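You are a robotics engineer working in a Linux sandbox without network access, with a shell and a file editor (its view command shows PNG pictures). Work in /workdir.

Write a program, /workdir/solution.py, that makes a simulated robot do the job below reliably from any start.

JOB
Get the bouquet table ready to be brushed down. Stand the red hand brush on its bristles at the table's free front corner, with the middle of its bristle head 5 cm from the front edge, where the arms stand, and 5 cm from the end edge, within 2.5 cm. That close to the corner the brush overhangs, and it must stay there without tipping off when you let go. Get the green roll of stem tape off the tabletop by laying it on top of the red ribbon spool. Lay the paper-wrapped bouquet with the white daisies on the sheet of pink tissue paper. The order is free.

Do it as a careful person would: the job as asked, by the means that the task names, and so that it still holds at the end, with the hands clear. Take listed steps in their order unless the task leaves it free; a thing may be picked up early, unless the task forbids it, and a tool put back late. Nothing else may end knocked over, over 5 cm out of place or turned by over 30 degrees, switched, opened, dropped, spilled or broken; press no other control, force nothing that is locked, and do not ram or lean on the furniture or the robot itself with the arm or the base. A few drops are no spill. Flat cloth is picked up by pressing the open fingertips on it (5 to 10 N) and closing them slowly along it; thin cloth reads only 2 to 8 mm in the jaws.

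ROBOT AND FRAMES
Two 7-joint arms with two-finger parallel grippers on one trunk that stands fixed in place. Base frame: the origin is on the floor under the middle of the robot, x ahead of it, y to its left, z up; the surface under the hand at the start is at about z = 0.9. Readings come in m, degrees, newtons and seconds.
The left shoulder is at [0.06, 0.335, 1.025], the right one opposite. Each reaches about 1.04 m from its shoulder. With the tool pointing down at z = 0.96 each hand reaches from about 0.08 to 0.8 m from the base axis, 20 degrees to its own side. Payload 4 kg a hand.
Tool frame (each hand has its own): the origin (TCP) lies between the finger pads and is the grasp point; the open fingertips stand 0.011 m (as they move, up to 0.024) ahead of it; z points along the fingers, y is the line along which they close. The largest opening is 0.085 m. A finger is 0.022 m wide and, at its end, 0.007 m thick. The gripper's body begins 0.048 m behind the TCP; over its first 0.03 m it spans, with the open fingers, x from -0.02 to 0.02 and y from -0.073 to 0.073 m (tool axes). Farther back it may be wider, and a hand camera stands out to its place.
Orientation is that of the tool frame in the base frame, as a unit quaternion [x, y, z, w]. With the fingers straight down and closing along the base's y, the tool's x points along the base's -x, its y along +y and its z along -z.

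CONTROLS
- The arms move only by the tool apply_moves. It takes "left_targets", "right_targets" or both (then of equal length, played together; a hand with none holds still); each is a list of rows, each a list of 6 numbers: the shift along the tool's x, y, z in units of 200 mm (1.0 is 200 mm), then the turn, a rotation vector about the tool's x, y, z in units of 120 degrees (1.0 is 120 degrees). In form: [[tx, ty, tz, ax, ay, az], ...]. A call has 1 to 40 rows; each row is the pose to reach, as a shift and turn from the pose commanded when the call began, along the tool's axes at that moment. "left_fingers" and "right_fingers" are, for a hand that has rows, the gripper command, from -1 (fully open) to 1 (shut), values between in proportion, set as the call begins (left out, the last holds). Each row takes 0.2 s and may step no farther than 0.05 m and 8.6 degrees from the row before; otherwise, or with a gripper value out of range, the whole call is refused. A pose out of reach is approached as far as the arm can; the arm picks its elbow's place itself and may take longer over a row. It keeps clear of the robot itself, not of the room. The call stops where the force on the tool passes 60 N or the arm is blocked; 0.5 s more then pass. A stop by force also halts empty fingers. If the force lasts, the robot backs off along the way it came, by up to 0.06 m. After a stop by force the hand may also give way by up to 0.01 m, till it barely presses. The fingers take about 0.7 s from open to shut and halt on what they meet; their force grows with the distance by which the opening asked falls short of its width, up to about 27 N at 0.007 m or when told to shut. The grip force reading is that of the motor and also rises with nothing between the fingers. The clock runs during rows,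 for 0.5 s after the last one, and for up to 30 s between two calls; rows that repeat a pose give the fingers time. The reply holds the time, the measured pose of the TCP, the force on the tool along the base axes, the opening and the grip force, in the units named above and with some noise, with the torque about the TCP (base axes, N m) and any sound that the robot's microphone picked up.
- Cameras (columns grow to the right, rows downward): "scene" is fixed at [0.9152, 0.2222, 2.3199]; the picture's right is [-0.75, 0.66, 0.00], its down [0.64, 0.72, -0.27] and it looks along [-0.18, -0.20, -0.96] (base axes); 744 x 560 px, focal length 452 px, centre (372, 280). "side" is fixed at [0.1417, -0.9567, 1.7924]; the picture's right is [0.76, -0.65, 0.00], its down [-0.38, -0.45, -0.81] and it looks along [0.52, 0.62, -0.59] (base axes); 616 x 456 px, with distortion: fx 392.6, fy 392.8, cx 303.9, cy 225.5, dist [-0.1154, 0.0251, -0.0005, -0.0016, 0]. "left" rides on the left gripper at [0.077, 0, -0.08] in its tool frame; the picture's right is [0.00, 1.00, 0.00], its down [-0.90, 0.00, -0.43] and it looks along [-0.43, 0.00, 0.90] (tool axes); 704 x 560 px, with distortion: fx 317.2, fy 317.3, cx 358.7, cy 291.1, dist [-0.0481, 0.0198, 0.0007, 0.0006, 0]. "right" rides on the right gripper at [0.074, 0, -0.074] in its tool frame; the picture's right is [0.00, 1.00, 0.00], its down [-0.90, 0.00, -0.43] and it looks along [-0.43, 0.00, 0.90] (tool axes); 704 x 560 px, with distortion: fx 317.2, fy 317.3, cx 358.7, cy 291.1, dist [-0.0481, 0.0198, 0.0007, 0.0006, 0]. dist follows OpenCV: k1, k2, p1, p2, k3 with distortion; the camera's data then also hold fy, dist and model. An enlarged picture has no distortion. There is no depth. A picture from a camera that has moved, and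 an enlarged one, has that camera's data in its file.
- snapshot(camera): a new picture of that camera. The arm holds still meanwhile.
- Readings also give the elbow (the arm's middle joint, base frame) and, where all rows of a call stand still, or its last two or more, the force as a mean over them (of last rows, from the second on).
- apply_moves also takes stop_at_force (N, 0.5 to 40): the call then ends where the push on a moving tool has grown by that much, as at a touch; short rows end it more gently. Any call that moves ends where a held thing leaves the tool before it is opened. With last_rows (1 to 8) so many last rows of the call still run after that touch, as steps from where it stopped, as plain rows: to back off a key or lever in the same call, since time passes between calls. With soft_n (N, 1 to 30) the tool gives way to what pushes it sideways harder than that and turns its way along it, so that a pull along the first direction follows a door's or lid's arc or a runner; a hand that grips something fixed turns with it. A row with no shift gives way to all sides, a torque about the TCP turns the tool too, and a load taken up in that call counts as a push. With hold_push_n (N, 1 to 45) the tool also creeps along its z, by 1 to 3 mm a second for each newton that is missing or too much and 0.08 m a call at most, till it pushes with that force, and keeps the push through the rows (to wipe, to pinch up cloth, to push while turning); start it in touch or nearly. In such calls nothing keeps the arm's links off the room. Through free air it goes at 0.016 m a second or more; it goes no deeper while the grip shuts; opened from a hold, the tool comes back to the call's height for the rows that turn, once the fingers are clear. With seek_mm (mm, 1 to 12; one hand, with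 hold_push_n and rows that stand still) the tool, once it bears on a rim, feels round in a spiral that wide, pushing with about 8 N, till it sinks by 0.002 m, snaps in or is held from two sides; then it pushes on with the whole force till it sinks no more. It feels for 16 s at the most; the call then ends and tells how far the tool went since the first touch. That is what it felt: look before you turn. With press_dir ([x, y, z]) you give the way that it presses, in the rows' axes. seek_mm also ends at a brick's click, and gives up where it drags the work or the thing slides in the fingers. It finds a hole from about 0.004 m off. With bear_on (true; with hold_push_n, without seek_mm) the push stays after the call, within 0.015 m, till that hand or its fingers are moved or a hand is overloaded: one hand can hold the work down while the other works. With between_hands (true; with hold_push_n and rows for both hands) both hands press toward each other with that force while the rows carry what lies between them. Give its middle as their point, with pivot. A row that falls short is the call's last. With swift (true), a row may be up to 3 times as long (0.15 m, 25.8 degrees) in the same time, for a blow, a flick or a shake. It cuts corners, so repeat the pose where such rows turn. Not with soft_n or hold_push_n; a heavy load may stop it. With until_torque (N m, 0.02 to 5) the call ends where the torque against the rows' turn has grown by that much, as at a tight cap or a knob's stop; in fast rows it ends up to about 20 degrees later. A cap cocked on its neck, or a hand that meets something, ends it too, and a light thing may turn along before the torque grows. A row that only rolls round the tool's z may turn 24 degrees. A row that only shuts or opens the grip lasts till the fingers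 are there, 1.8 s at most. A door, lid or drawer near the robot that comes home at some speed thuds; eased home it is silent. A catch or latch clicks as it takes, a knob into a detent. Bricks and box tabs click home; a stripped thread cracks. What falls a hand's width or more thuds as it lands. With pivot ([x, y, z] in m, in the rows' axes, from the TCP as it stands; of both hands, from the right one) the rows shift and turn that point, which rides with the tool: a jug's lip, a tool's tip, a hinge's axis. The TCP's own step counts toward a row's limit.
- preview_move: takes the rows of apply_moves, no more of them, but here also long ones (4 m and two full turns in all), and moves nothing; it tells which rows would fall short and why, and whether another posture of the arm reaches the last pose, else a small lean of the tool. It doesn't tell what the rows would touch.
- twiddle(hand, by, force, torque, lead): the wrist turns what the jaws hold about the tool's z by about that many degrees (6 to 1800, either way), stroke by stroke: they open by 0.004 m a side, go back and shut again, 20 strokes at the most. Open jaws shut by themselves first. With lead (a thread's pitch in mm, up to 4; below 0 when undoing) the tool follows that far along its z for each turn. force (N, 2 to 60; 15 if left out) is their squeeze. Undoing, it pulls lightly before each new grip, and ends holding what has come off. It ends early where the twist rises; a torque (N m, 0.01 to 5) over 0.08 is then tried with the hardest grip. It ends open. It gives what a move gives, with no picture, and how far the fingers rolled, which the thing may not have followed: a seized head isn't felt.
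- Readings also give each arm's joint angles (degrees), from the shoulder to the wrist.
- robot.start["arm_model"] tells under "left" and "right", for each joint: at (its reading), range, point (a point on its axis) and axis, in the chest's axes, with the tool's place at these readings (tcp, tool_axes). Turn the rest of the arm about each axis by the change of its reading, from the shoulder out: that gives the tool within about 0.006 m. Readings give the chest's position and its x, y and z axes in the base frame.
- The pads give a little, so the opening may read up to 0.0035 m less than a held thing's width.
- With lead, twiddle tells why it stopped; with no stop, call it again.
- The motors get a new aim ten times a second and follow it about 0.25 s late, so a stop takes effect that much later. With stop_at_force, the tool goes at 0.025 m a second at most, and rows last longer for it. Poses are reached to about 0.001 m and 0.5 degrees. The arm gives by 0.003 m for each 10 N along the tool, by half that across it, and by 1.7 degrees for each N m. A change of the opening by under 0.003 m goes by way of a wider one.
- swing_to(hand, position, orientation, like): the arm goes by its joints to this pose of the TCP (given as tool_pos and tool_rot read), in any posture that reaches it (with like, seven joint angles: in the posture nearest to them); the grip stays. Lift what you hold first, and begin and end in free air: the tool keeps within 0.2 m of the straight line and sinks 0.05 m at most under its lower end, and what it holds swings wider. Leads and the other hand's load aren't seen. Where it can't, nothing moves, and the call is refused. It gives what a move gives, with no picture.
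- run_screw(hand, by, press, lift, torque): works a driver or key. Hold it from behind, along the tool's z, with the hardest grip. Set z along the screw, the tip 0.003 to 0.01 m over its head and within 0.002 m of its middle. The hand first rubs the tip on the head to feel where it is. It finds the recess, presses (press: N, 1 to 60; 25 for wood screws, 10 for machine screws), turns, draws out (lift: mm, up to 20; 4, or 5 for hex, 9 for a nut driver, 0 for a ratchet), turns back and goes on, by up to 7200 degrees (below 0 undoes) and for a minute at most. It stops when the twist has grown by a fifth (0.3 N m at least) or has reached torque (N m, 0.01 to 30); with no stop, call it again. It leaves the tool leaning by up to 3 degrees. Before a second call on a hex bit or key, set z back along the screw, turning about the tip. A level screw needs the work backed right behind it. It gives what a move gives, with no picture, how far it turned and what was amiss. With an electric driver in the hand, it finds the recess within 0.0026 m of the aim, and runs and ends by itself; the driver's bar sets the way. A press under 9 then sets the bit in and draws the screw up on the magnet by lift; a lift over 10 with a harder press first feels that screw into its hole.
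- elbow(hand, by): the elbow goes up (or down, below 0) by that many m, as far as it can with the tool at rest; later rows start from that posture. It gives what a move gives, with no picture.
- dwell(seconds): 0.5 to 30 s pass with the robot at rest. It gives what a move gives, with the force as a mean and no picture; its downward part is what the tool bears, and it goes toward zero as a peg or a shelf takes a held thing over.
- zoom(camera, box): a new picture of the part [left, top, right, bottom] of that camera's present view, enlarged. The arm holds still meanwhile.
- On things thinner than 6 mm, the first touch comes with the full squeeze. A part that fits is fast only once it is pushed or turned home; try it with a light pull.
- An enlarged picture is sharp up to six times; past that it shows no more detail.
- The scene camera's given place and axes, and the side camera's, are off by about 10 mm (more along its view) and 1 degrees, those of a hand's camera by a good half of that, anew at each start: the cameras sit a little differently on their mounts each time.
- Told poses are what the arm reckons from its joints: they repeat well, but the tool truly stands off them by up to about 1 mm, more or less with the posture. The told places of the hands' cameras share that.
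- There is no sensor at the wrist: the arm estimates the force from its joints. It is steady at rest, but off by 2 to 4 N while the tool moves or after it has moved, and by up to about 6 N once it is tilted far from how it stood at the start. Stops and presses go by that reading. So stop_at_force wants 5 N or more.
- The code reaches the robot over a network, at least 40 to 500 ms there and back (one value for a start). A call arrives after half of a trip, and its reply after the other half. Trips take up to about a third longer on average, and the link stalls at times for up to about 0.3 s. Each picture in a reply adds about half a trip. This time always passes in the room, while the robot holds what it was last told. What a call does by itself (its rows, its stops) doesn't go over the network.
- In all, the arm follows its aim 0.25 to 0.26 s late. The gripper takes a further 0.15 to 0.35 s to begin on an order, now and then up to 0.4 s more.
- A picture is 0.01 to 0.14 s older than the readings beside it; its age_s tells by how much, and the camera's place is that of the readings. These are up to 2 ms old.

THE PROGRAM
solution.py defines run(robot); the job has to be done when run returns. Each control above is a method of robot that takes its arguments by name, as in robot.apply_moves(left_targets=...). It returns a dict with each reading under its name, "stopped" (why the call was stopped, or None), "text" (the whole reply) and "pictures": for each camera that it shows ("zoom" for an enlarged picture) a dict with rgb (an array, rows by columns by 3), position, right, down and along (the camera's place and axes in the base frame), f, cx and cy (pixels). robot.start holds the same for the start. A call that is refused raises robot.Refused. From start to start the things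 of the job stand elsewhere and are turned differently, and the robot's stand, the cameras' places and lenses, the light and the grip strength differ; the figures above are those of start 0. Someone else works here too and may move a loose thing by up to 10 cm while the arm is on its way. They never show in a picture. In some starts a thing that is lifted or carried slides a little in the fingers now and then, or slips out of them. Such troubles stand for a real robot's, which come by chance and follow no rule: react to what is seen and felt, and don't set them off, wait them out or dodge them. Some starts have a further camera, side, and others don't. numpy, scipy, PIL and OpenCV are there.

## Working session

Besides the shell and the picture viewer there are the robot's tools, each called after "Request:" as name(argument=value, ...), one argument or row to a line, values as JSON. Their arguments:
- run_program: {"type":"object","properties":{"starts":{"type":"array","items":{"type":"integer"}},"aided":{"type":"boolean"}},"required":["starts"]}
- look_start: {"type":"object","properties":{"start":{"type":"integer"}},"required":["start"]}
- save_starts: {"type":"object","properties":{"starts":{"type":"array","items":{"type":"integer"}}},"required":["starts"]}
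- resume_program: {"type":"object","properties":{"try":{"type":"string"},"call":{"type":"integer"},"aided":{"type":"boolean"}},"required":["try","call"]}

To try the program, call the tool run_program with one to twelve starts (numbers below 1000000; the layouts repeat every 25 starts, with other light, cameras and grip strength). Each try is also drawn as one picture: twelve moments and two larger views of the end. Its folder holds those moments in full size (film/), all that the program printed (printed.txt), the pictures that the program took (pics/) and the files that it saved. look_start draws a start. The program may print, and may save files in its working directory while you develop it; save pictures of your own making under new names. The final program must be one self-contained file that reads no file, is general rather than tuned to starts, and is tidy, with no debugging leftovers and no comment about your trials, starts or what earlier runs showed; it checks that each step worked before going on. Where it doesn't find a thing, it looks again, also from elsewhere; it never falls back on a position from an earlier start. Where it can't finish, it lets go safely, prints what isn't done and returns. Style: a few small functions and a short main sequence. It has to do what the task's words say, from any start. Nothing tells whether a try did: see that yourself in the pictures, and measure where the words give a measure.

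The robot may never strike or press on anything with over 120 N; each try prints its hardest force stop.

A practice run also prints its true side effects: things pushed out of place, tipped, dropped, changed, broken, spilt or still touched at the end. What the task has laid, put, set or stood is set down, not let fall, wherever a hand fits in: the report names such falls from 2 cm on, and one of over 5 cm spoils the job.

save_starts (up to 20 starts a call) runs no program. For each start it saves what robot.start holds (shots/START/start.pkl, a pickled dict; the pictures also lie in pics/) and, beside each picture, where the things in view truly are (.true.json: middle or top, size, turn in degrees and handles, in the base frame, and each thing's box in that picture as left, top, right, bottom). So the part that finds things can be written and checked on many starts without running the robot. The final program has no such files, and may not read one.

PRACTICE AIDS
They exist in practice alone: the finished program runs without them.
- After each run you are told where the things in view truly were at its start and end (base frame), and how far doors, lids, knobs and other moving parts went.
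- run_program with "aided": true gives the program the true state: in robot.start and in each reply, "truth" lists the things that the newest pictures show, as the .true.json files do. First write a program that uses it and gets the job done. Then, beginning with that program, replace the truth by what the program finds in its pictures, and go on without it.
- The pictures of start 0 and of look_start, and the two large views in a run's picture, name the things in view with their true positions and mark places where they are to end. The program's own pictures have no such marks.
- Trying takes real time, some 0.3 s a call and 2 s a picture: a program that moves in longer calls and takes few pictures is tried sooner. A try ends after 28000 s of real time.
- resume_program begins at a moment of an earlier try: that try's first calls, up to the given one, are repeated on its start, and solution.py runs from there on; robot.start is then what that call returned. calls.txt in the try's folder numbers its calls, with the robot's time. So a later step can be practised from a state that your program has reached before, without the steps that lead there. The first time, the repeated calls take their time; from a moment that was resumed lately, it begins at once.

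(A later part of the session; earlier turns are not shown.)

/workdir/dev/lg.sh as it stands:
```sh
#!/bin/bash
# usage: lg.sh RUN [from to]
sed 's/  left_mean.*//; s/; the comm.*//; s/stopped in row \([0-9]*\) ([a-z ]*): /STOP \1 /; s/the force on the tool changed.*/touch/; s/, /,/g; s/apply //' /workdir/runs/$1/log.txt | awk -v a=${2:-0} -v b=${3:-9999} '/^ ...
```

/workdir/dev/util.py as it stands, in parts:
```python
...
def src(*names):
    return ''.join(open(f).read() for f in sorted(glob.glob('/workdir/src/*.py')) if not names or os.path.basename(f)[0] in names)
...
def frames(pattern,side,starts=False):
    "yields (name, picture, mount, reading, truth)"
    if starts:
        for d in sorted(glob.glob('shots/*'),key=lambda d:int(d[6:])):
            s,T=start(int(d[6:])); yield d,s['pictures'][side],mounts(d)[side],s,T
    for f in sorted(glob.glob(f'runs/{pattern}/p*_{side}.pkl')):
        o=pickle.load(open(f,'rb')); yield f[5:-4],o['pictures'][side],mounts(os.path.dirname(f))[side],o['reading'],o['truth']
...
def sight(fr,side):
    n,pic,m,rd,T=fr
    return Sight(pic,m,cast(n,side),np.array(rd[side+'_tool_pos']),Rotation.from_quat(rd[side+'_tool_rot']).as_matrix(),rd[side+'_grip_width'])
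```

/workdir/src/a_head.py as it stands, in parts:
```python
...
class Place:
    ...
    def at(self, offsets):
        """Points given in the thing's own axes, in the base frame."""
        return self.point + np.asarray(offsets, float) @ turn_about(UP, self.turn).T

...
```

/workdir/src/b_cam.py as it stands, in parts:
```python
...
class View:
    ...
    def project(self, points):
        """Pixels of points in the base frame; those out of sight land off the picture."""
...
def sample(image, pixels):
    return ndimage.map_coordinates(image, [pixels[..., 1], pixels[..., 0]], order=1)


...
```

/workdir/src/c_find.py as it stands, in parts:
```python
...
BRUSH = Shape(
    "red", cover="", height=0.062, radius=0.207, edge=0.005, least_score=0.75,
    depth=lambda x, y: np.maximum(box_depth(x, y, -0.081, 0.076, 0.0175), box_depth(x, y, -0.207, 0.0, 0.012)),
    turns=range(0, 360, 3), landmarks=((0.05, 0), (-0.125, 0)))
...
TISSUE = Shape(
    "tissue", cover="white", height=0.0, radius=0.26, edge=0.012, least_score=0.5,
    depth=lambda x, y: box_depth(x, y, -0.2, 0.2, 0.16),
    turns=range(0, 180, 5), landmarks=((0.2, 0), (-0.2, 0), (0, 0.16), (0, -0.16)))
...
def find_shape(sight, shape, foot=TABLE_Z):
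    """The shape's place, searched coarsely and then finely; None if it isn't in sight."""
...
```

```bash
cd /workdir && cat src/d_bouq.py src/e_arm.py src/f_room.py src/g_hand.py
```

```text
# ---------------------------------------------------------------- finding the bouquet

# The bouquet's axes: from the table under its middle, x toward the stems, z up.
# Its most telling blooms, by colour, as balls (x, y, z, radius):
BLOOMS = {
    "purple": [(-0.141, -0.056, 0.188, 0.016), (-0.172, -0.052, 0.166, 0.015),
               (-0.180, -0.066, 0.130, 0.023), (-0.130, 0.004, 0.209, 0.016),
               (-0.152, 0.003, 0.172, 0.017)],
    "pink": [(-0.140, 0.021, 0.200, 0.013), (-0.154, 0.027, 0.184, 0.010),
             (-0.155, 0.041, 0.164, 0.015), (-0.161, -0.018, 0.148, 0.013),
             (-0.170, -0.009, 0.134, 0.012), (-0.199, -0.053, 0.031, 0.012),
             (-0.203, -0.038, 0.068, 0.012), (-0.205, 0.021, 0.055, 0.008),
             (-0.211, 0.044, 0.041, 0.010)],
    "pale": [(-0.126, 0.055, 0.216, 0.020), (-0.144, 0.076, 0.181, 0.020),
             (-0.176, 0.080, 0.161, 0.021), (-0.190, -0.008, 0.082, 0.018),
             (-0.205, -0.102, 0.121, 0.012)],
}
ANCHOR_BLOOM = np.array(BLOOMS["purple"][1][:3])
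LEAST_BOUQUET_SCORE = 0.55


def bloom_share(sight, anchors, rotation, colours, pattern):
    """For each anchor: the share of the probes in sight, a pattern of them on each bloom, that show its colour."""
    agreeing, in_sight = [], []
    for colour in colours:
        balls = np.array(BLOOMS[colour])[:, None]
        probes = (balls[..., :3] - ANCHOR_BLOOM) @ rotation.T + balls[..., 3:] * pattern
        pixels = sight.project(anchors[:, None] + probes.reshape(-1, 3))
        in_sight.append(sample(sight.clear, pixels))
        agreeing.append(sample(sight.colours[colour], pixels) * in_sight[-1])
    # From close by a part of the blooms has to do; from afar nearly all must be in the picture.
    needed = np.interp(np.linalg.norm(anchors - sight.eye, axis=1), (0.2, 0.35), (0.35, 0.9))
    return np.hstack(agreeing).mean(axis=1) / np.maximum(np.hstack(in_sight).mean(axis=1), needed)


def bouquet_fits(sight, anchors, turn):
    """How well the blooms match for each of these places of the anchor bloom, at one turn."""
    gaze = unit(anchors.mean(axis=0) - sight.eye)
    across = unit(np.cross(gaze, sight.axes[1]))
    circle = np.array([turn_about(gaze, angle) @ across for angle in range(0, 360, 45)])
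    fit = 1.0
    for colours in (["purple"], ["pink", "pale"]):
        on, beside = (bloom_share(sight, anchors, turn_about(UP, turn), colours, pattern)
                      for pattern in (np.r_[0.35 * circle[::2], 0.8 * circle], 1.3 * circle))
        fit = fit * np.sqrt(np.maximum(on - 0.35 * beside, 0.02))
    return fit


def find_bouquet(sight):
    """The wrapped bouquet lying on the table, by the pattern of its blooms; None if it isn't there."""
    ticks = np.arange(-1.0, 1.0, 0.008)
    anchors = grid(sight.eye[0] + ticks, sight.eye[1] + ticks, [TABLE_Z + ANCHOR_BLOOM[2]])
    anchors = anchors[sample(sight.colours["purple"] * sight.clear, sight.project(anchors)) > 0.5]
    if not len(anchors):
        return None
    turns = np.arange(-180.0, 180.0, 8.0)
    for step in (0.004, 0.002, 0.001, 0.0):
        fits = np.array([bouquet_fits(sight, anchors, turn) for turn in turns])
        which_turn, which_anchor = np.unravel_index(fits.argmax(), fits.shape)
        turn, anchor = turns[which_turn], anchors[which_anchor]
        near = np.arange(-4, 5) * step
        turns, anchors = turn + 750 * near, anchor + grid(near, near, [0.0])
    place = Place(anchor - turn_about(UP, turn) @ ANCHOR_BLOOM, float(wrapped(turn)), float(fits.max()))
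    return place if place.score >= LEAST_BOUQUET_SCORE else None


# ---------------------------------------------------------------- arms

FREE_AIR_Z = 1.18  # above everything on the table
RIGHT_SHOULDER = np.array([0.06, -0.335, 1.025])
TOUCH_N = 7


class Arm:
    """One arm with its gripper and hand camera, driven in the base frame."""

    def __init__(self, robot, side):
        self.robot, self.side = robot, side
        self.reading = robot.start
        self.mount, self.mount_fit = np.zeros(6), 0.0
        picture = robot.start["pictures"][side]
        self.camera_offset = self.axes.T @ (View(picture).eye - self.position)
        self.cast = colour_cast(picture["rgb"])
        self.calibrate(picture)

    @property
    def position(self):
        return np.array(self.reading[f"{self.side}_tool_pos"], float)

    @property
    def axes(self):
        return Rotation.from_quat(self.reading[f"{self.side}_tool_rot"]).as_matrix()

    @property
    def width(self):
        return self.reading[f"{self.side}_grip_width"]

    def calibrate(self, picture):
        if self.mount_fit < 0.85 and self.width > FULL_OPENING - 0.001:
            mount, fit = fit_mount(picture, self.position, self.axes)
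            if fit > max(self.mount_fit, 0.5):
                self.mount, self.mount_fit = mount, fit

    def look(self):
        picture = self.robot.snapshot(camera=self.side)["pictures"][self.side]
        self.calibrate(picture)
        return Sight(picture, self.mount, self.cast, self.position, self.axes, self.width)

    def set_opening(self, width):
        if abs(width - self.width) > 0.002:
            self.reading = self.robot.apply_moves(**{f"{self.side}_targets": [[0.0] * 6] * 2,
                                                     f"{self.side}_fingers": 1 - 2 * width / FULL_OPENING})

    def line(self, position, axes, speed):
        """Poses, one to a row, on the straight way to this pose at that mean speed."""
        here, start = self.position, self.axes
        turn = Rotation.from_matrix(start.T @ axes).as_rotvec()
        rows = max(np.linalg.norm(position - here) / (0.2 * speed), np.degrees(np.linalg.norm(turn)) / 5.4)
        return [(here + s * (position - here), start @ Rotation.from_rotvec(s * turn).as_matrix())
                for s in eased(int(rows) + 1)]

    def play(self, poses, **options):
        """Go through the poses; gives the reason if the robot stopped on the way."""
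        for first in range(0, len(poses), 40):
            here, start = self.position, self.axes
            options[f"{self.side}_targets"] = [
                np.r_[start.T @ (position - here) / 0.2,
                      Rotation.from_matrix(start.T @ axes).as_rotvec(degrees=True) / 120].tolist()
                for position, axes in poses[first:first + 40]]
            self.reading = self.robot.apply_moves(**options)
            if self.reading["stopped"]:
                break
        return self.reading["stopped"]

    def follow(self, poses):
        """Go through the poses and make sure that the last one is reached."""
        stopped = self.play(poses)
        if stopped or np.linalg.norm(self.position - poses[-1][0]) > 0.01:
            raise Trouble(stopped or f"the {self.side} hand does not reach that far")

    def move(self, position, axes, speed=0.12):
        self.follow(self.line(position, axes, speed))

    def feel(self, position, axes):
        """Creep toward a pose; True if the hand, or what it holds, touches something first."""
        return bool(self.play(self.line(position, axes, speed=0.014), stop_at_force=TOUCH_N))

    def withdraw(self, distance):
        self.play(self.line(self.position - distance * self.axes[:, 2], self.axes, speed=0.07))

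    def swing(self, position, axes):
        """Go through free air to a pose, ending with the elbow up and the wrist clear of its limits."""
        if np.linalg.norm(position - self.position) < 0.005:
            return
        if self.position[2] < FREE_AIR_Z:
            self.play(self.line(at_height(self.position, FREE_AIR_Z), self.axes, speed=0.12))
        mirror = np.array([1, 1 if self.side == "right" else -1, 1])
        outward = bearing(mirror * position - RIGHT_SHOULDER)
        posture = [outward, 10, 0, 80, 0, 90, wrapped(bearing(mirror * axes[:, 0]) - outward)]
        self.reading = self.robot.swing_to(hand=self.side, position=position.tolist(), like=posture,
                                           orientation=Rotation.from_matrix(axes).as_quat().tolist())

    def aim(self, eye, target):
        """Bring the camera to `eye`, with `target` amid the clear part of its picture."""
        gaze = np.subtract(target, eye)
        axes = tool_axes(gaze, at_height(gaze, 0.0))
        axes = turn_about(axes[:, 1], 9) @ axes
        self.swing(eye - axes @ self.camera_offset, axes)
        self.set_opening(FULL_OPENING)


# ---------------------------------------------------------------- keeping clear

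# The room that things take up, as upright cylinders in their own axes: x, y, bottom, height, radius.
BULK = {
    "brush": [(x, 0, 0, 0.065, 0.02) for x in np.arange(-0.06, 0.07, 0.02)]
    + [(x, 0, 0.05, 0.028, 0.014) for x in np.arange(-0.195, -0.07, 0.015)],
    "tape": [(0, 0, 0, 0.013, 0.033)],
    "spool": [(0, 0, 0, SPOOL_HEIGHT, 0.05)],
    "bouquet": [(-0.12, 0, 0, 0.26, 0.14), (-0.12, 0, 0.07, 0.13, 0.2), (0.03, 0, 0, 0.18, 0.11),
                (0.13, 0, 0, 0.11, 0.06), (0.21, 0, 0, 0.08, 0.04)],
}
# The open hand round the tape, its camera toward x: fingertips, links, body and camera.
HAND_ROUND_TAPE = ([(0, y, 0, 0.04, 0.012) for y in (-0.044, 0.044)]
                   + [(0, y, 0.04, 0.03, 0.016) for y in (-0.055, 0.055)]
                   + [(0, y, 0.066, 0.1, 0.022) for y in (-0.055, -0.028, 0, 0.028, 0.055)]
                   + [(x, 0, 0.085, 0.1, 0.025) for x in (0.035, 0.07)])


def cylinders(place, bulk):
    """A thing's bulk in the base frame."""
    bulk = np.array(bulk, float)
    return np.c_[place.at(bulk[:, :3]), bulk[:, 3:]]


def obstacles(table, but):
    """The bulk of all that was found on the table but the one thing."""
    return np.vstack([np.empty((0, 5))] + [cylinders(table[name], bulk) for name, bulk in BULK.items()
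                                           if name in table and name != but])


def spacing(own, others):
    """For each pair of cylinders: the level gap, and how far the other's top is above the own bottom."""
    own = own[:, None]
    return level_distance(own, others) - own[..., 4] - others[:, 4], others[:, 2] + others[:, 3] - own[..., 2]


def roomiest(places, bulk, others, plenty, headroom=0.004):
    """The first of these places with plenty of room, or else the one with most; None if none is free."""
    def room(place):
        gaps, overlaps = spacing(cylinders(place, bulk), others)
        return gaps[overlaps > -headroom].min(initial=plenty)

    best = max(places, key=room)
    return best if room(best) > 0 else None


# ---------------------------------------------------------------- handling things

@dataclass
class Grip:
    """How a thing is taken and carried; point and axes are the tool's pose in the thing's own axes."""
    point: tuple
    axes: np.ndarray
    standoffs: tuple  # how far back along the fingers the hand halts to look
    opening: float
    widths: tuple  # the range that the jaws read with the thing in them
    lift: float
    bulk: list

    def pose(self, place, standoff=0.0):
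        axes = turn_about(UP, place.turn) @ self.axes
        return place.at(self.point) - standoff * axes[:, 2], axes


SWING_STANDOFF = 0.21
PARTING_STANDOFF = 0.14
FROM_ABOVE = tool_axes(-UP, heading(0))
# The brush is held by its head where it balances (by its handle if it has fallen over), the tape
# across its outside, and the bouquet by the top of its paper's rim, from which it hangs level.
BRUSH_GRIP = Grip((-0.038, 0, 0.06), FROM_ABOVE, standoffs=(0.14, 0.055), opening=0.06,
                  widths=(0.031, 0.041), lift=0.025, bulk=BULK["brush"])
FALLEN_BRUSH_GRIP = {
    side: Grip((-0.103, 0.021 * side, 0.028), tool_axes(-UP, heading(90 + 86 * side)), standoffs=(0.19,),
               opening=0.04, widths=(0.012, 0.026), lift=0.035, bulk=BULK["brush"])
    for side in (1, -1)}
TAPE_GRIP = Grip((0, 0, 0.02), FROM_ABOVE, standoffs=(0.1, 0.03), opening=FULL_OPENING,
                 widths=(0.06, 0.07), lift=0.02, bulk=BULK["tape"] + HAND_ROUND_TAPE)
BOUQUET_GRIP = Grip((-0.0954, 0.0122, 0.2484), tool_axes([0.809, 0, -0.588], heading(-90)),
                    standoffs=(0.14, 0.07), opening=0.028, widths=(0.003, 0.014), lift=0.04,
                    bulk=BULK["bouquet"])


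def home_in(arm, grip, find, place, standoffs):
    """Near a thing by stages, looking at each, and begin anew if it has moved; gives its place."""
    for _ in range(5):
        for standoff in standoffs:
            arm.move(*grip.pose(place, standoff))
            seen = find(arm.look())
            if not seen or level_distance(seen.at(grip.point), place.at(grip.point)) > 0.012:
                break
            if standoff == standoffs[0]:
                place = seen
        else:
            return place
        if not seen or standoff != standoffs[0]:
            arm.withdraw(grip.standoffs[0] - standoff + 0.04)
            seen = find(arm.look())
        if not seen:
            break
        place = seen
    raise Trouble("what the hand made for is not where it was")


@contextmanager
def holding(arm, grip, find, place):
    """Grip a thing. However the carrying ends, it is then set down and let go, and the hand backs off."""
    arm.swing(*grip.pose(place, SWING_STANDOFF))
    arm.set_opening(grip.opening)
    place = home_in(arm, grip, find, place, grip.standoffs)
    try:
        if arm.feel(*grip.pose(place)):
            raise Trouble("the fingers touched something on their way in")
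        arm.set_opening(0.0)
        if not grip.widths[0] < arm.width < grip.widths[1]:
            raise Trouble(f"the jaws read {arm.width:.3f} m, so they missed")
        try:
            yield place
        finally:
            if arm.width > 0.002:
                arm.feel(at_height(arm.position, TABLE_Z + grip.point[2] - 0.007), arm.axes)
    finally:
        arm.set_opening(grip.opening)
        arm.withdraw(PARTING_STANDOFF)


def carry(arm, grip, start, goal, others):
    """Lift the held thing just clear of what lies on its way, and bring it over the goal."""
    first, last = at_height(start.point, TABLE_Z), at_height(goal.point, TABLE_Z)
    turn = wrapped(goal.turn - start.turn)
    rows = max(min(level_distance(first, last) / 0.012, 39), abs(turn) / 3)
    course = [Place(first + s * (last - first), start.turn + turn * ramp(s, 0.15, 0.75))
              for s in (0.0, *eased(int(rows) + 1))]
    gaps, overlaps = spacing(np.vstack([cylinders(place, grip.bulk) for place in course]), others)
    lift = (overlaps[gaps < 0.01] + 0.014).max(initial=grip.lift)
    poses = [grip.pose(place.shifted(lift * UP)) for place in course]
    arm.move(*poses[0], speed=0.04)
    arm.follow(poses[1:])
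    if arm.width < grip.widths[0] / 2:
        raise Trouble("the thing has left the fingers")
```

```bash
cd /workdir && cat src/h_job.py dev/spy.py
```

```text
# ---------------------------------------------------------------- the job

BRUSH_SPOT = (0.05, -0.05, 0.0)  # from the corner
RAISING_SPOT = {1: (0.105, -0.1, 0.0), -1: (0.175, -0.09, 0.0)}  # with the handle clear of the arm's foot
BOUQUET_MIDDLE = np.array([-0.015, 0.0, 0.0])  # it is wider and heavier at the flowers' end

FINDERS = {
    "left": {"corner": find_corner, "brush": find_brush, "tape": find_tape, "spool": find_spool,
             "tissue": find_tissue},
    "right": {"bouquet": find_bouquet},
}
VIEWPOINTS = {  # where a hand's camera goes and what it looks at
    "left": [((0.29, 0.42, 1.41), (0.37, 0.42, 0.9)), ((0.31, 0.15, 1.42), (0.44, 0.15, 0.9)),
             ((0.25, 0.55, 1.38), (0.31, 0.55, 0.9)), ((0.50, 0.35, 1.38), (0.62, 0.35, 0.9)),
             ((0.30, 0.05, 1.38), (0.37, 0.05, 0.9))],
    "right": [((0.45, -0.45, 1.45), (0.80, -0.48, 1.0)), ((0.17, -0.30, 1.45), (0.36, -0.12, 1.0)),
              ((0.32, -0.45, 1.42), (0.56, -0.33, 1.0)), ((0.60, -0.48, 1.40), (0.90, -0.50, 1.0))],
}


def survey(*arms):
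    """Find the things of the job, from one viewpoint after another till none is missing."""
    table = {}
    for arm in arms:
        for eye, target in VIEWPOINTS[arm.side]:
            missing = {name: find for name, find in FINDERS[arm.side].items() if name not in table}
            if not missing:
                break
            try:
                arm.aim(eye, target)
            except arm.robot.Refused:
                continue
            sight = arm.look()
            table.update({name: place for name, find in missing.items() if (place := find(sight))})
    return table


def brush_stands(table):
    brush = table["brush"]
    return not brush.fallen and level_distance(brush.point, table["corner"].at(BRUSH_SPOT)) < 0.015


def raise_brush(left, table):
    """Roll the fallen brush onto its bristles near the corner, where the level hand has room past the edge."""
    side, corner = table["brush"].fallen, table["corner"]
    grip, goal = FALLEN_BRUSH_GRIP[side], Place(corner.at(RAISING_SPOT[side]), corner.turn - 60 - 90 * side)
    with holding(left, grip, find_fallen_brush, table["brush"]) as brush:
        carry(left, grip, brush, goal, obstacles(table, but="brush"))
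        left.move(at_height(left.position, TABLE_Z + 0.08), turn_about(heading(goal.turn), 85 * side) @ left.axes)


def stand_brush(left, right, table):
    """The handle is to point in over the table, where its weight can't tip the brush off."""
    if table["brush"].fallen:
        return raise_brush(left, table)
    others = obstacles(table, but="brush")

    def goal_at(corner):
        return corner and roomiest([Place(corner.at(BRUSH_SPOT), corner.turn + 135 + turn)
                                    for turn in (0, -10, 10, -20, 20, -30, 30)],
                                   BULK["brush"], others, plenty=0.15, headroom=0.1)

    goal, grip = goal_at(table["corner"]), BRUSH_GRIP
    if not goal:
        raise Trouble("the corner is not free")
    left.swing(*grip.pose(goal, SWING_STANDOFF))
    goal = home_in(left, grip, lambda sight: goal_at(find_corner(sight)), goal, grip.standoffs[:1])
    if goal.turn + wrapped(table["brush"].turn - goal.turn) > 180:  # beyond the wrist's range
        grip = replace(grip, axes=turn_about(UP, 180) @ grip.axes)
    with holding(left, grip, find_standing_brush, table["brush"]) as brush:
        carry(left, grip, brush, goal, others)


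def tape_lies(table):
    tape, spool = table["tape"].point, table["spool"].point
    return tape[2] > TABLE_Z and level_distance(tape, spool) < 0.017


def lay_tape(left, right, table):
    """The tape is round, so the hand is turned whichever way leaves it room."""
    others, grip = obstacles(table, but="tape"), TAPE_GRIP

    def with_room(place, rise=0.0):
        return place and roomiest([Place(place.point + rise * UP, turn)
                                   for turn in sorted(range(-90, 91, 15), key=abs)],
                                  HAND_ROUND_TAPE, others, plenty=0.015)

    on_top = SPOOL_HEIGHT + 0.014
    tape, goal = with_room(table["tape"]), with_room(table["spool"], on_top)
    if not tape or not goal:
        if {"brush", "corner"} <= table.keys():
            stand_brush(left, right, table)  # anew, with its handle out of the way
        raise Trouble("there was no room for the hand")
    with holding(left, grip, lambda sight: with_room(find_shape(sight, TAPE, table["tape"].point[2])), tape) as tape:
        carry(left, grip, tape, goal, others)
        home_in(left, grip, lambda sight: with_room(find_spool(sight), on_top), goal, standoffs=[0.0])


def bouquet_lies(table):
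    return level_distance(table["bouquet"].at(BOUQUET_MIDDLE), table["tissue"].point) < 0.04


def lay_bouquet(left, right, table):
    """The bouquet goes across the sheet from corner to corner; the left camera watches the sheet meanwhile."""
    others, grip = obstacles(table, but="bouquet"), BOUQUET_GRIP

    def goal_on(tissue):
        goal = roomiest([Place(tissue.point, turn).shifted(-BOUQUET_MIDDLE)
                         for turn in (45, 35, 55, 25, 65, 15, 75, 5)], grip.bulk, others, plenty=0.02)
        if not goal:
            raise Trouble("the tissue is not free")
        return goal

    goal = goal_on(table["tissue"])
    beyond = table["tissue"].point + [0.0, 0.26, 0.0]
    left.aim(beyond + [-0.1, 0.0, 0.51], beyond)
    with holding(right, grip, find_bouquet, table["bouquet"]) as bouquet:
        carry(right, grip, bouquet, goal, others)
        tissue = find_tissue(left.look())
        if tissue and level_distance(tissue.point, table["tissue"].point) > 0.015:
            carry(right, grip, goal, goal_on(tissue), others)


@dataclass
class Step:
    aim: str
    things: tuple
    holds: object
    do: object
    tries: int = 0

    def unseen(self, table):
        return " and the ".join(name for name in self.things if name not in table)


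def run(robot):
    left, right = Arm(robot, "left"), Arm(robot, "right")
    steps = [Step("stand the brush at the corner", ("brush", "corner"), brush_stands, stand_brush),
             Step("lay the tape on the spool", ("tape", "spool"), tape_lies, lay_tape),
             Step("lay the bouquet on the tissue", ("bouquet", "tissue"), bouquet_lies, lay_bouquet)]
    while True:
        table = survey(right, left)
        undone = [step for step in steps if step.unseen(table) or not step.holds(table)]
        step = min(undone, key=lambda step: step.tries // 3, default=None)  # three tries in a row each
        if not step or step.tries == 6:
            break
        step.tries += 1
        try:
            if step.unseen(table):
                raise Trouble(f"no sight of the {step.unseen(table)}")
            step.do(left, right, table)
        except (Trouble, robot.Refused) as trouble:
            print(f"Trying to {step.aim}: {trouble}")
    for step in undone:
        print(f"Not done: {step.aim}.")


import pickle as _pk
class Spy:
    def __init__(s,r):
        s.r=r; s.start=r.start; s.Refused=r.Refused; s.n=0; s.last=r.start; s.truth={}; s.log=open('log.txt','w'); s.note(r.start)
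        s.start=dict(r.start); s.start['pictures']=dict(s.start.get('pictures') or {})
        for h in('left','right'):
            if h not in s.start['pictures']: s.start['pictures'][h]=r.snapshot(camera=h)['pictures'][h]
        _pk.dump(dict(s.start),open('start.pkl','wb'))
    def p(s,*a): print(*a,file=s.log,flush=True)
    def note(s,o):
        for t in o.get('truth') or []:
            old=s.truth.get(t['name']); s.truth[t['name']]=t
            if old and (np.linalg.norm(np.subtract(old['centre'],t['centre']))>0.0015 or abs(old.get('tilt',0)-t.get('tilt',0))>0):
                s.p('      >',t['name'][-12:],t['centre'],t.get('yaw'),t.get('tilt'),t.get('foot_top_z',[0])[0])
    def __getattr__(s,name):
        f=getattr(s.r,name)
        def g(**kw):
            try: o=f(**kw)
            except s.r.Refused as e:
                s.p('REFUSED',name,e); raise
            s.n+=1
            if name=='preview_move': s.p(s.n,name,o['text'][:300].replace('\n',' | ')); return o
            if name in('snapshot','zoom'):
                s.p(s.n,name,kw['camera']); s.note(o)
                _pk.dump(dict(pictures=o['pictures'],truth=list(s.truth.values()),reading={k:v for k,v in s.last.items() if k!='pictures'}),open(f'p{s.n:03d}_{kw["camera"]}.pkl','wb')); return o
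            h=kw.get('hand') or ('left' if 'left_targets' in kw else 'right'); s.last=o
            s.p(s.n,name[:5],h[0],o['time_s'],o[h+'_tool_pos'],'F',o[h+'_wrist_force'],'w',o[h+'_grip_width'],'q',[round(q) for q in o[h+'_joint angles']],(o['stopped'] or '')[:110],*[f'{k[:30]}: {str(v)[:100]}' for k,v in o.items() if k not in s.start and 'joints allow' not in k and k!='truth'])
            s.note(o)
            return o
        return g
def _wrap(name):
    f=globals()[name]
    def g(sight,*a):
        p=f(sight,*a)
        SPY.p('   find',a[0].colour if a else 'bouquet',p and (p.point.round(3).tolist(),round(p.turn),round(p.score,2)))
        return p
    globals()[name]=g
_wrap('find_shape'); _wrap('find_bouquet'); FINDERS['right']['bouquet']=find_bouquet
_run=run
def run(robot):
    global SPY
    SPY=Spy(robot)
    _run(SPY)
```

```bash
cd /workdir && cat runs/013_start111/printed.txt; dev/lg.sh 013_start111 0 110 | cut -c1-130
```

```text
Trying to stand the brush at the corner: what the hand made for is not where it was
Trying to stand the brush at the corner: what the hand made for is not where it was
Trying to stand the brush at the corner: what the hand made for is not where it was
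Trying to lay the tape on the spool: what the hand made for is not where it was
Trying to lay the tape on the spool: what the hand made for is not where it was
Trying to lay the tape on the spool: there was no room for the hand
Trying to lay the bouquet on the tissue: stopped in row 23 (right hand): the held thing left the tool; the commanded pose is now the measured one
1 r 1.6 [0.4597,0.0105,1.1791] F [-0.3,1.7,3.1] w 0.0853 q [40,33,-1,36,1,111,139] 
2 swing r 8.0 [0.4558,-0.4508,1.3398] F [-0.1,2.2,-1.8] w 0.0853 q [-34,-13,-2,81,-21,69,26] 
   find bouquet ([0.829,-0.507,0.9],1,0.75)
4 swing l 18.8 [0.2416,0.4195,1.3113] F [-0.2,1.0,-0.2] w 0.0853 q [-19,-20,11,73,-6,110,27] 
   find tabletop ([0.16,0.61,0.9],0,0.99)
   find red ([0.389,0.456,0.9],91,0.94)
   find white ([0.485,0.417,0.9],0,0.95)
   find green ([0.311,0.267,0.94],0,0.86)
   find green ([0.313,0.254,0.9],0,0.93)
   find white ([0.485,0.417,0.9],0,0.95)
   find tissue None
6 swing l 26.5 [0.2707,0.1491,1.3174] F [0.0,0.1,0.5] w 0.0853 q [30,-10,-23,67,15,107,-47] 
   find tissue None
8 swing l 33.6 [0.1982,0.5495,1.2828] F [0.6,0.1,0.0] w 0.0853 q [-49,-9,20,72,-12,110,64] 
   find tissue None
10 swing l 38.5 [0.4605,0.3493,1.277] F [-1.6,0.4,0.0] w 0.0853 q [-16,-1,-11,69,-2,89,4] 
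   find tissue None
12 swing l 43.8 [0.2504,0.0494,1.2821] F [-0.8,-0.5,0.8] w 0.0853 q [74,1,4,64,17,108,-64] 
   find tissue ([0.372,-0.045,0.9],90,0.99)
14 swing l 50.9 [0.2318,0.5287,1.1699] F [-0.4,0.2,0.7] w 0.0853 q [-54,-7,-4,90,0,97,-75] 
15 l 52.2 [0.2318,0.5287,1.1] F [0.4,-1.9,1.5] w 0.0853 q [-54,-7,-4,103,-1,84,-74] 
   find tabletop ([0.157,0.605,0.9],0,0.97)
17 l 54.0 [0.2325,0.5289,1.1797] F [0.8,-0.5,-0.2] w 0.0853 q [-53,-6,-3,88,-1,98,-75] 
18 swing l 56.7 [0.3904,0.4175,1.1703] F [1.1,-0.3,-0.1] w 0.0853 q [-17,4,-2,79,0,97,-76] 
19 l 58.1 [0.3898,0.4182,1.1704] F [1.4,-0.5,-0.9] w 0.0603 q [-17,4,-2,79,0,97,-76]
20 l 59.4 [0.3901,0.418,1.0997] F [-0.3,-1.6,0.1] w 0.0603 q [-17,4,-2,93,0,83,-76] 
   find red ([0.389,0.452,0.9],90,0.95)
22 l 63.1 [0.3884,0.4149,1.0145] F [0.1,-0.8,0.1] w 0.0603 q [-17,7,-2,105,0,68,-76] 
   find red None
24 l 67.5 [0.3886,0.4143,1.1402] F [-0.3,-0.6,0.2] w 0.0603 q [-16,4,-2,86,0,91,-76] 
   find red ([0.388,0.453,0.9],90,0.95)
26 l 71.2 [0.388,0.4151,1.099] F [0.0,-0.7,0.3] w 0.0603 q [-16,4,-2,93,0,83,-75] 
   find red ([0.389,0.451,0.9],90,0.95)
28 l 75.0 [0.3892,0.4134,1.0158] F [0.3,-1.1,1.3] w 0.0603 q [-16,7,-2,105,0,68,-76] 
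   find red None
30 l 79.5 [0.3899,0.4129,1.1407] F [0.4,-1.0,-0.2] w 0.0603 q [-15,4,-1,86,0,91,-76] 
   find red ([0.388,0.452,0.9],90,0.95)
32 l 83.2 [0.3876,0.4139,1.1] F [-0.1,0.4,1.1] w 0.0603 q [-15,4,-1,93,0,84,-75] 
   find red ([0.389,0.452,0.9],90,0.95)
34 l 87.0 [0.3891,0.4138,1.0149] F [1.4,-1.0,0.5] w 0.0603 q [-15,7,0,105,0,68,-75] 
   find red None
36 l 91.4 [0.3888,0.4138,1.1394] F [-0.2,0.2,-0.1] w 0.0603 q [-15,3,0,86,0,91,-76] 
   find red ([0.388,0.452,0.9],90,0.95)
38 l 95.0 [0.3887,0.4144,1.1003] F [-0.6,-1.3,1.4] w 0.0603 q [-14,4,0,93,0,84,-76] 
   find red ([0.389,0.451,0.9],90,0.95)
40 l 98.8 [0.3885,0.4133,1.0152] F [0.1,-0.9,0.1] w 0.0603 q [-14,6,0,106,0,68,-75] 
   find red None
42 l 103.3 [0.3884,0.4132,1.1407] F [0.3,-0.3,0.5] w 0.0603 q [-14,3,1,86,0,91,-75] 
   find red ([0.388,0.452,0.9],90,0.95)
44 l 107.0 [0.3882,0.4142,1.0995] F [0.3,-0.4,1.4] w 0.0603 q [-14,4,1,93,0,84,-76] 
   find red ([0.389,0.452,0.9],90,0.95)
46 l 110.7 [0.3888,0.4142,1.0148] F [-0.3,0.7,-1.2] w 0.0603 q [-14,6,1,106,0,68,-75] 
   find red None
48 l 115.0 [0.3882,0.4136,1.14] F [-1.0,-0.6,-0.1] w 0.0603 q [-13,3,2,86,0,90,-75] 
   find red ([0.389,0.452,0.9],90,0.95)
   find bouquet ([0.83,-0.508,0.9],1,0.75)
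51 l 119.0 [0.3883,0.4139,1.1802] F [0.5,-1.5,-0.1] w 0.0603 q [-13,3,2,78,0,98,-75] 
52 swing l 125.0 [0.2411,0.4193,1.3117] F [-0.9,-0.3,0.1] w 0.0603 q [-20,-20,11,73,-6,110,28] 
53 l 126.7 [0.2411,0.4195,1.3116] F [-1.0,-0.5,0.0] w 0.0853 q [-20,-20,11,73,-6,110,28]
   find tabletop ([0.161,0.61,0.9],0,0.99)
   find red ([0.389,0.455,0.9],91,0.94)
   find white ([0.485,0.414,0.9],0,0.95)
   find green ([0.311,0.265,0.94],0,0.87)
   find green ([0.312,0.253,0.9],0,0.93)
   find white ([0.485,0.414,0.9],0,0.95)
   find tissue None
55 swing l 134.8 [0.2704,0.1495,1.3168] F [-0.2,-0.2,0.1] w 0.0853 q [33,-10,-21,68,16,107,-47] 
   find tissue None
57 swing l 141.8 [0.198,0.5495,1.2828] F [-0.4,0.9,1.9] w 0.0853 q [-49,-9,21,72,-13,110,64] 
   find tissue None
59 swing l 146.3 [0.46,0.3487,1.2774] F [-0.8,-0.2,0.2] w 0.0853 q [-15,-1,-10,69,-2,89,4] 
   find tissue None
61 swing l 151.6 [0.2501,0.0493,1.2815] F [0.0,0.0,0.0] w 0.0853 q [58,2,-13,63,18,108,-64] 
   find tissue ([0.372,-0.046,0.9],90,1.0)
63 swing l 158.0 [0.2326,0.5291,1.1699] F [0.5,0.3,0.2] w 0.0853 q [-53,-6,-3,90,0,97,-75] 
64 l 159.2 [0.2332,0.5285,1.1003] F [-0.1,0.2,0.5] w 0.0853 q [-53,-7,-3,103,-1,84,-75] 
   find tabletop ([0.157,0.605,0.9],0,0.97)
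66 l 161.1 [0.2336,0.5287,1.1795] F [-0.2,-0.2,0.9] w 0.0853 q [-52,-7,-2,88,0,98,-75] 
67 swing l 163.8 [0.3904,0.4172,1.1696] F [-0.6,-0.6,-0.2] w 0.0853 q [-17,4,-2,80,0,97,-76] 
68 l 165.4 [0.3897,0.4167,1.1696] F [-0.7,0.3,-0.1] w 0.0603 q [-17,4,-2,80,0,96,-76]
69 l 166.7 [0.3903,0.4176,1.0999] F [1.4,-0.7,0.5] w 0.0603 q [-17,4,-2,92,0,83,-76] 
   find red ([0.389,0.452,0.9],90,0.95)
71 l 170.6 [0.3887,0.4138,1.0152] F [0.1,-0.6,0.8] w 0.0603 q [-17,7,-2,105,0,68,-76] 
   find red None
73 l 175.2 [0.3888,0.4139,1.1404] F [0.3,0.4,-0.2] w 0.0603 q [-16,3,-2,86,0,91,-76] 
   find red ([0.389,0.452,0.9],90,0.95)
75 l 178.9 [0.3887,0.4146,1.1001] F [0.4,-1.8,-0.1] w 0.0603 q [-16,4,-1,93,0,84,-76] 
   find red ([0.389,0.451,0.9],90,0.95)
77 l 182.8 [0.3888,0.4138,1.015] F [0.7,0.0,0.9] w 0.0603 q [-16,7,-1,106,0,68,-75] 
   find red None
79 l 187.2 [0.3885,0.4133,1.1401] F [-0.1,-0.3,0.1] w 0.0603 q [-15,3,-1,86,0,91,-75] 
   find red ([0.389,0.452,0.9],90,0.95)
81 l 191.1 [0.3894,0.4141,1.1002] F [0.4,-1.8,0.0] w 0.0603 q [-15,4,-1,92,0,84,-76] 
   find red ([0.389,0.452,0.9],90,0.95)
83 l 194.9 [0.3891,0.4146,1.0146] F [1.6,0.0,0.6] w 0.0603 q [-15,7,0,106,0,68,-76] 
   find red None
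85 l 199.3 [0.3887,0.4138,1.1398] F [0.3,1.3,-0.9] w 0.0603 q [-14,3,0,86,0,91,-76] 
   find red ([0.389,0.452,0.9],90,0.95)
87 l 202.9 [0.3896,0.4141,1.0997] F [-1.1,0.4,0.2] w 0.0603 q [-14,4,0,92,0,84,-75] 
   find red ([0.389,0.452,0.9],90,0.95)
89 l 206.6 [0.389,0.4138,1.0149] F [0.5,0.1,0.8] w 0.0603 q [-14,6,0,106,0,67,-75] 
   find red None
91 l 211.1 [0.3884,0.4136,1.1399] F [1.0,0.5,0.1] w 0.0603 q [-14,3,1,86,0,90,-75] 
   find red ([0.388,0.452,0.9],90,0.95)
93 l 214.8 [0.3881,0.4138,1.0999] F [0.3,-1.1,0.0] w 0.0603 q [-14,4,1,93,0,84,-75] 
   find red ([0.389,0.452,0.9],90,0.95)
95 l 218.6 [0.3889,0.4147,1.0151] F [0.7,-0.2,-0.5] w 0.0603 q [-14,6,1,106,0,68,-75] 
   find red None
97 l 223.0 [0.3884,0.4147,1.1402] F [1.0,0.5,0.6] w 0.0603 q [-13,3,2,86,0,90,-75] 
   find red ([0.389,0.453,0.9],90,0.95)
   find bouquet ([0.83,-0.508,0.9],1,0.76)
100 l 227.2 [0.3887,0.4148,1.1802] F [1.5,-0.6,-0.7] w 0.0603 q [-13,4,2,78,0,98,-75] 
101 swing l 233.2 [0.2414,0.4196,1.3116] F [0.3,1.0,0.2] w 0.0603 q [-20,-19,11,73,-6,110,28] 
102 l 234.6 [0.2414,0.4196,1.3116] F [0.2,1.1,0.1] w 0.0853 q [-20,-19,11,73,-6,110,28]
   find tabletop ([0.161,0.609,0.9],0,0.99)
   find red ([0.39,0.455,0.9],90,0.94)
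   find white ([0.485,0.414,0.9],0,0.95)
   find green ([0.31,0.266,0.94],0,0.87)
   find green ([0.312,0.253,0.9],0,0.93)
   find white ([0.485,0.414,0.9],0,0.95)
   find tissue None
104 swing l 242.5 [0.2697,0.1496,1.3169] F [0.0,0.3,0.2] w 0.0853 q [31,-10,-22,68,15,106,-47] 
   find tissue None
106 swing l 249.5 [0.1983,0.5493,1.2831] F [0.8,-0.2,0.9] w 0.0853 q [-50,-9,20,72,-13,110,65] 
   find tissue None
108 swing l 254.0 [0.4603,0.3489,1.2778] F [-0.6,1.1,-0.7] w 0.0853 q [-18,-1,-13,69,-2,89,4] 
   find tissue None
110 swing l 259.4 [0.2502,0.0493,1.2814] F [-0.6,-0.3,2.0] w 0.0853 q [71,2,1,64,17,108,-64] 
```

```bash
cd /workdir && cat dev/maps.py dev/show.py && python3 dev/maps.py 013_start111/p023_left:red 013_start111/p007_left:tissue
```

```text
"maps.py run/pNNN_side:colour ..."
exec(open('dev/util.py').read()); exec(src('a','b','c'))
ims=[]
for a in sys.argv[1:]:
    f,c=a.split(':'); side=f.split('_')[-1]
    fr=[x for x in frames(f.split('/')[0],side) if x[0]==f][0]; s=sight(fr,side)
    ims.append(cv2.resize(np.vstack([s.rgb,(np.dstack([s.colours[c],s.clear*.2,0*s.clear])*255).astype(np.uint8)]),None,fx=.6,fy=.6,interpolation=cv2.INTER_AREA))
cv2.imwrite('/tmp/o.png',np.hstack(ims)[...,::-1])
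"show.py scale cols pkl[:l,t,r,b] ..."
import sys,pickle,cv2,numpy as np
sc,cols=float(sys.argv[1]),int(sys.argv[2]); ims=[]
for a in sys.argv[3:]:
    f,*b=a.split(':'); im=list(pickle.load(open('/workdir/runs/'+f+'.pkl','rb'))['pictures'].values())[0]['rgb']
    if b: l,t,r,bb=map(int,b[0].split(',')); im=im[t:bb,l:r]
    ims.append(cv2.resize(im,(int(704*sc),int(560*sc)),interpolation=cv2.INTER_AREA))
while len(ims)%cols: ims.append(ims[0]*0)
cv2.imwrite('/tmp/o.png',np.vstack([np.hstack(ims[i:i+cols]) for i in range(0,len(ims),cols)])[...,::-1])
```

View /tmp/o.png

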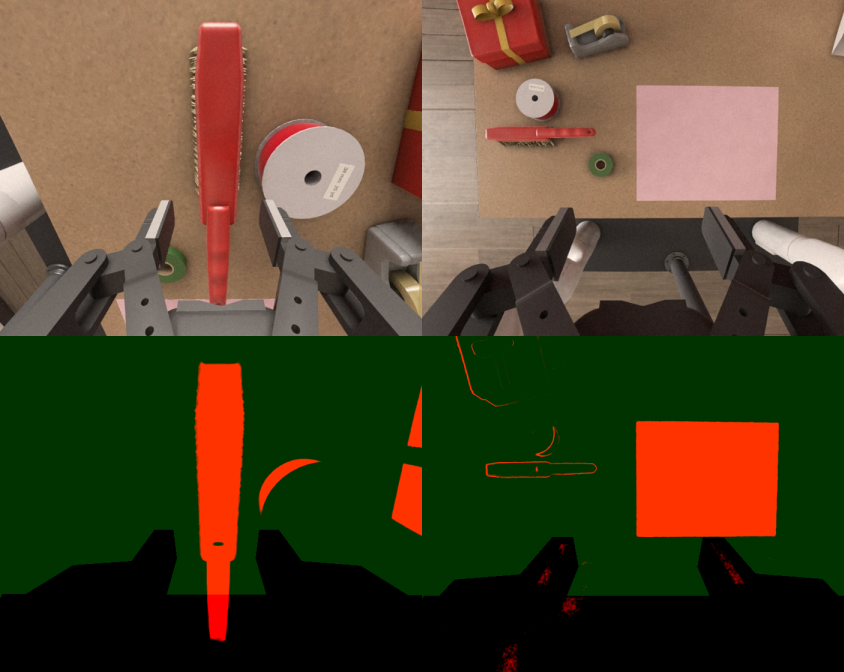

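```bash
cd /workdir && cat dev/util.py && cat > /tmp/d.py <<'E'
exec(open('dev/util.py').read()); exec(src('a','b','c'))
for f,shape in (('013_start111/p023_left',BRUSH),('013_start111/p007_left',TISSUE),('013_start111/p013_left',TISSUE)):
    fr=[x for x in frames(f.split('/')[0],'left') if x[0]==f][0]; s=sight(fr,'left')
    p=find_shape(s,replace(shape,landmarks=((0,0),),least_score=-1))
    print(f,p)
    print(s.project(p.at([(x,y,shape.height) for x,y in shape.landmarks])), s.eye)
    print(sample(s.clear,s.project(p.at([(x,y,shape.height) for x,y in shape.landmarks]))))
    print(np.nonzero(s.clear[:,352]==0)[0][[0,-1]])
print(fr[2:] if len(fr)>2 else '')
E
python3 /tmp/d.py 2>&1 | cut -c1-400
```

```text
import pickle, json, glob, sys, time, os
import numpy as np
np.set_printoptions(precision=4, suppress=True, linewidth=200)
def src(*names):
    return ''.join(open(f).read() for f in sorted(glob.glob('/workdir/src/*.py')) if not names or os.path.basename(f)[0] in names)
def truth(t,name):
    if isinstance(t,dict): t=t.get('things') or t.get('truth') or []
    for o in t:
        if name in o['name']: return o
def start(i):
    s=pickle.load(open(f'/workdir/shots/{i}/start.pkl','rb')); T=[]
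    for f in glob.glob(f'/workdir/shots/{i}/pics/*.true.json'): T+=json.load(open(f))['things']
    return s,T
_MC={}
def mounts(d):
    "hand camera mounts of a run folder or a shots folder"
    f=d+'/mounts.pkl'
    if not os.path.exists(f.replace('/','_').join(['/workdir/dev/cache/',''])):
        s=pickle.load(open(d+'/start.pkl','rb'))
        m={h:fit_mount(s['pictures'][h],np.array(s[h+'_tool_pos']),Rotation.from_quat(s[h+'_tool_rot']).as_matrix())[0] for h in('left','right')}
        pickle.dump(m,open('/workdir/dev/cache/'+f.replace('/','_'),'wb'))
    return pickle.load(open('/workdir/dev/cache/'+f.replace('/','_'),'rb'))
def frames(pattern,side,starts=False):
    "yields (name, picture, mount, reading, truth)"
    if starts:
        for d in sorted(glob.glob('shots/*'),key=lambda d:int(d[6:])):
            s,T=start(int(d[6:])); yield d,s['pictures'][side],mounts(d)[side],s,T
    for f in sorted(glob.glob(f'runs/{pattern}/p*_{side}.pkl')):
        o=pickle.load(open(f,'rb')); yield f[5:-4],o['pictures'][side],mounts(os.path.dirname(f))[side],o['reading'],o['truth']
import functools
@functools.lru_cache(None)
def _cast(d,side): return colour_cast(pickle.load(open(d+'/start.pkl','rb'))['pictures'][side]['rgb'])
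def cast(n,side): return _cast(n if n.startswith('shots') else 'runs/'+n.split('/')[0],side)
def sight(fr,side):
    n,pic,m,rd,T=fr
    return Sight(pic,m,cast(n,side),np.array(rd[side+'_tool_pos']),Rotation.from_quat(rd[side+'_tool_rot']).as_matrix(),rd[side+'_grip_width'])
013_start111/p023_left Place(point=array([0.3895, 0.4514, 0.9   ]), turn=90.0, score=0.9438773393630981, fallen=0)
[[364.5997 121.4379]
 [362.063  433.1183]] [0.388  0.4939 1.1039]
[1. 0.]
[431 559]
013_start111/p007_left Place(point=array([ 0.3719, -0.0428,  0.9   ]), turn=90.0, score=0.9891257286071777, fallen=0)
[[355.6759 238.6071]
 [592.569  240.5413]
 [473.6037 334.5186]
 [476.6641 142.6882]] [0.3095 0.1492 1.4303]
[1.     1.     0.4814 1.    ]
[433 559]
013_start111/p013_left Place(point=array([ 0.3725, -0.0439,  0.9   ]), turn=90.0, score=0.9951251149177551, fallen=0)
[[287.6072 196.4055]
 [550.7931 196.4638]
 [418.0928 300.4393]
 [422.2606  83.1679]] [0.3005 0.0497 1.3907]
[1. 1. 1. 1.]
[433 559]
(array([-0.0008,  0.0016, -0.0101,  0.0021,  0.0005,  0.0012]), {'stopped': None, 'text': 'time_s: 43.8\nleft_tool_pos: [0.2504, 0.0494, 1.2821]\nleft_tool_rot: [0.989, -0.003, 0.15, 0.001]\nleft_wrist_force: [-0.8, -0.5, 0.8]\nleft_ft_torque: [0.17, 0.14, 0.04]\nleft_grip_width: 0.0853\nleft_gripper_force: 0.1\nleft_joint angles: [74.0, 1.4, 3.9, 63.7, 16.8, 107.9, -63.6]\nleft_elbow: [0.0678, 0.
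```

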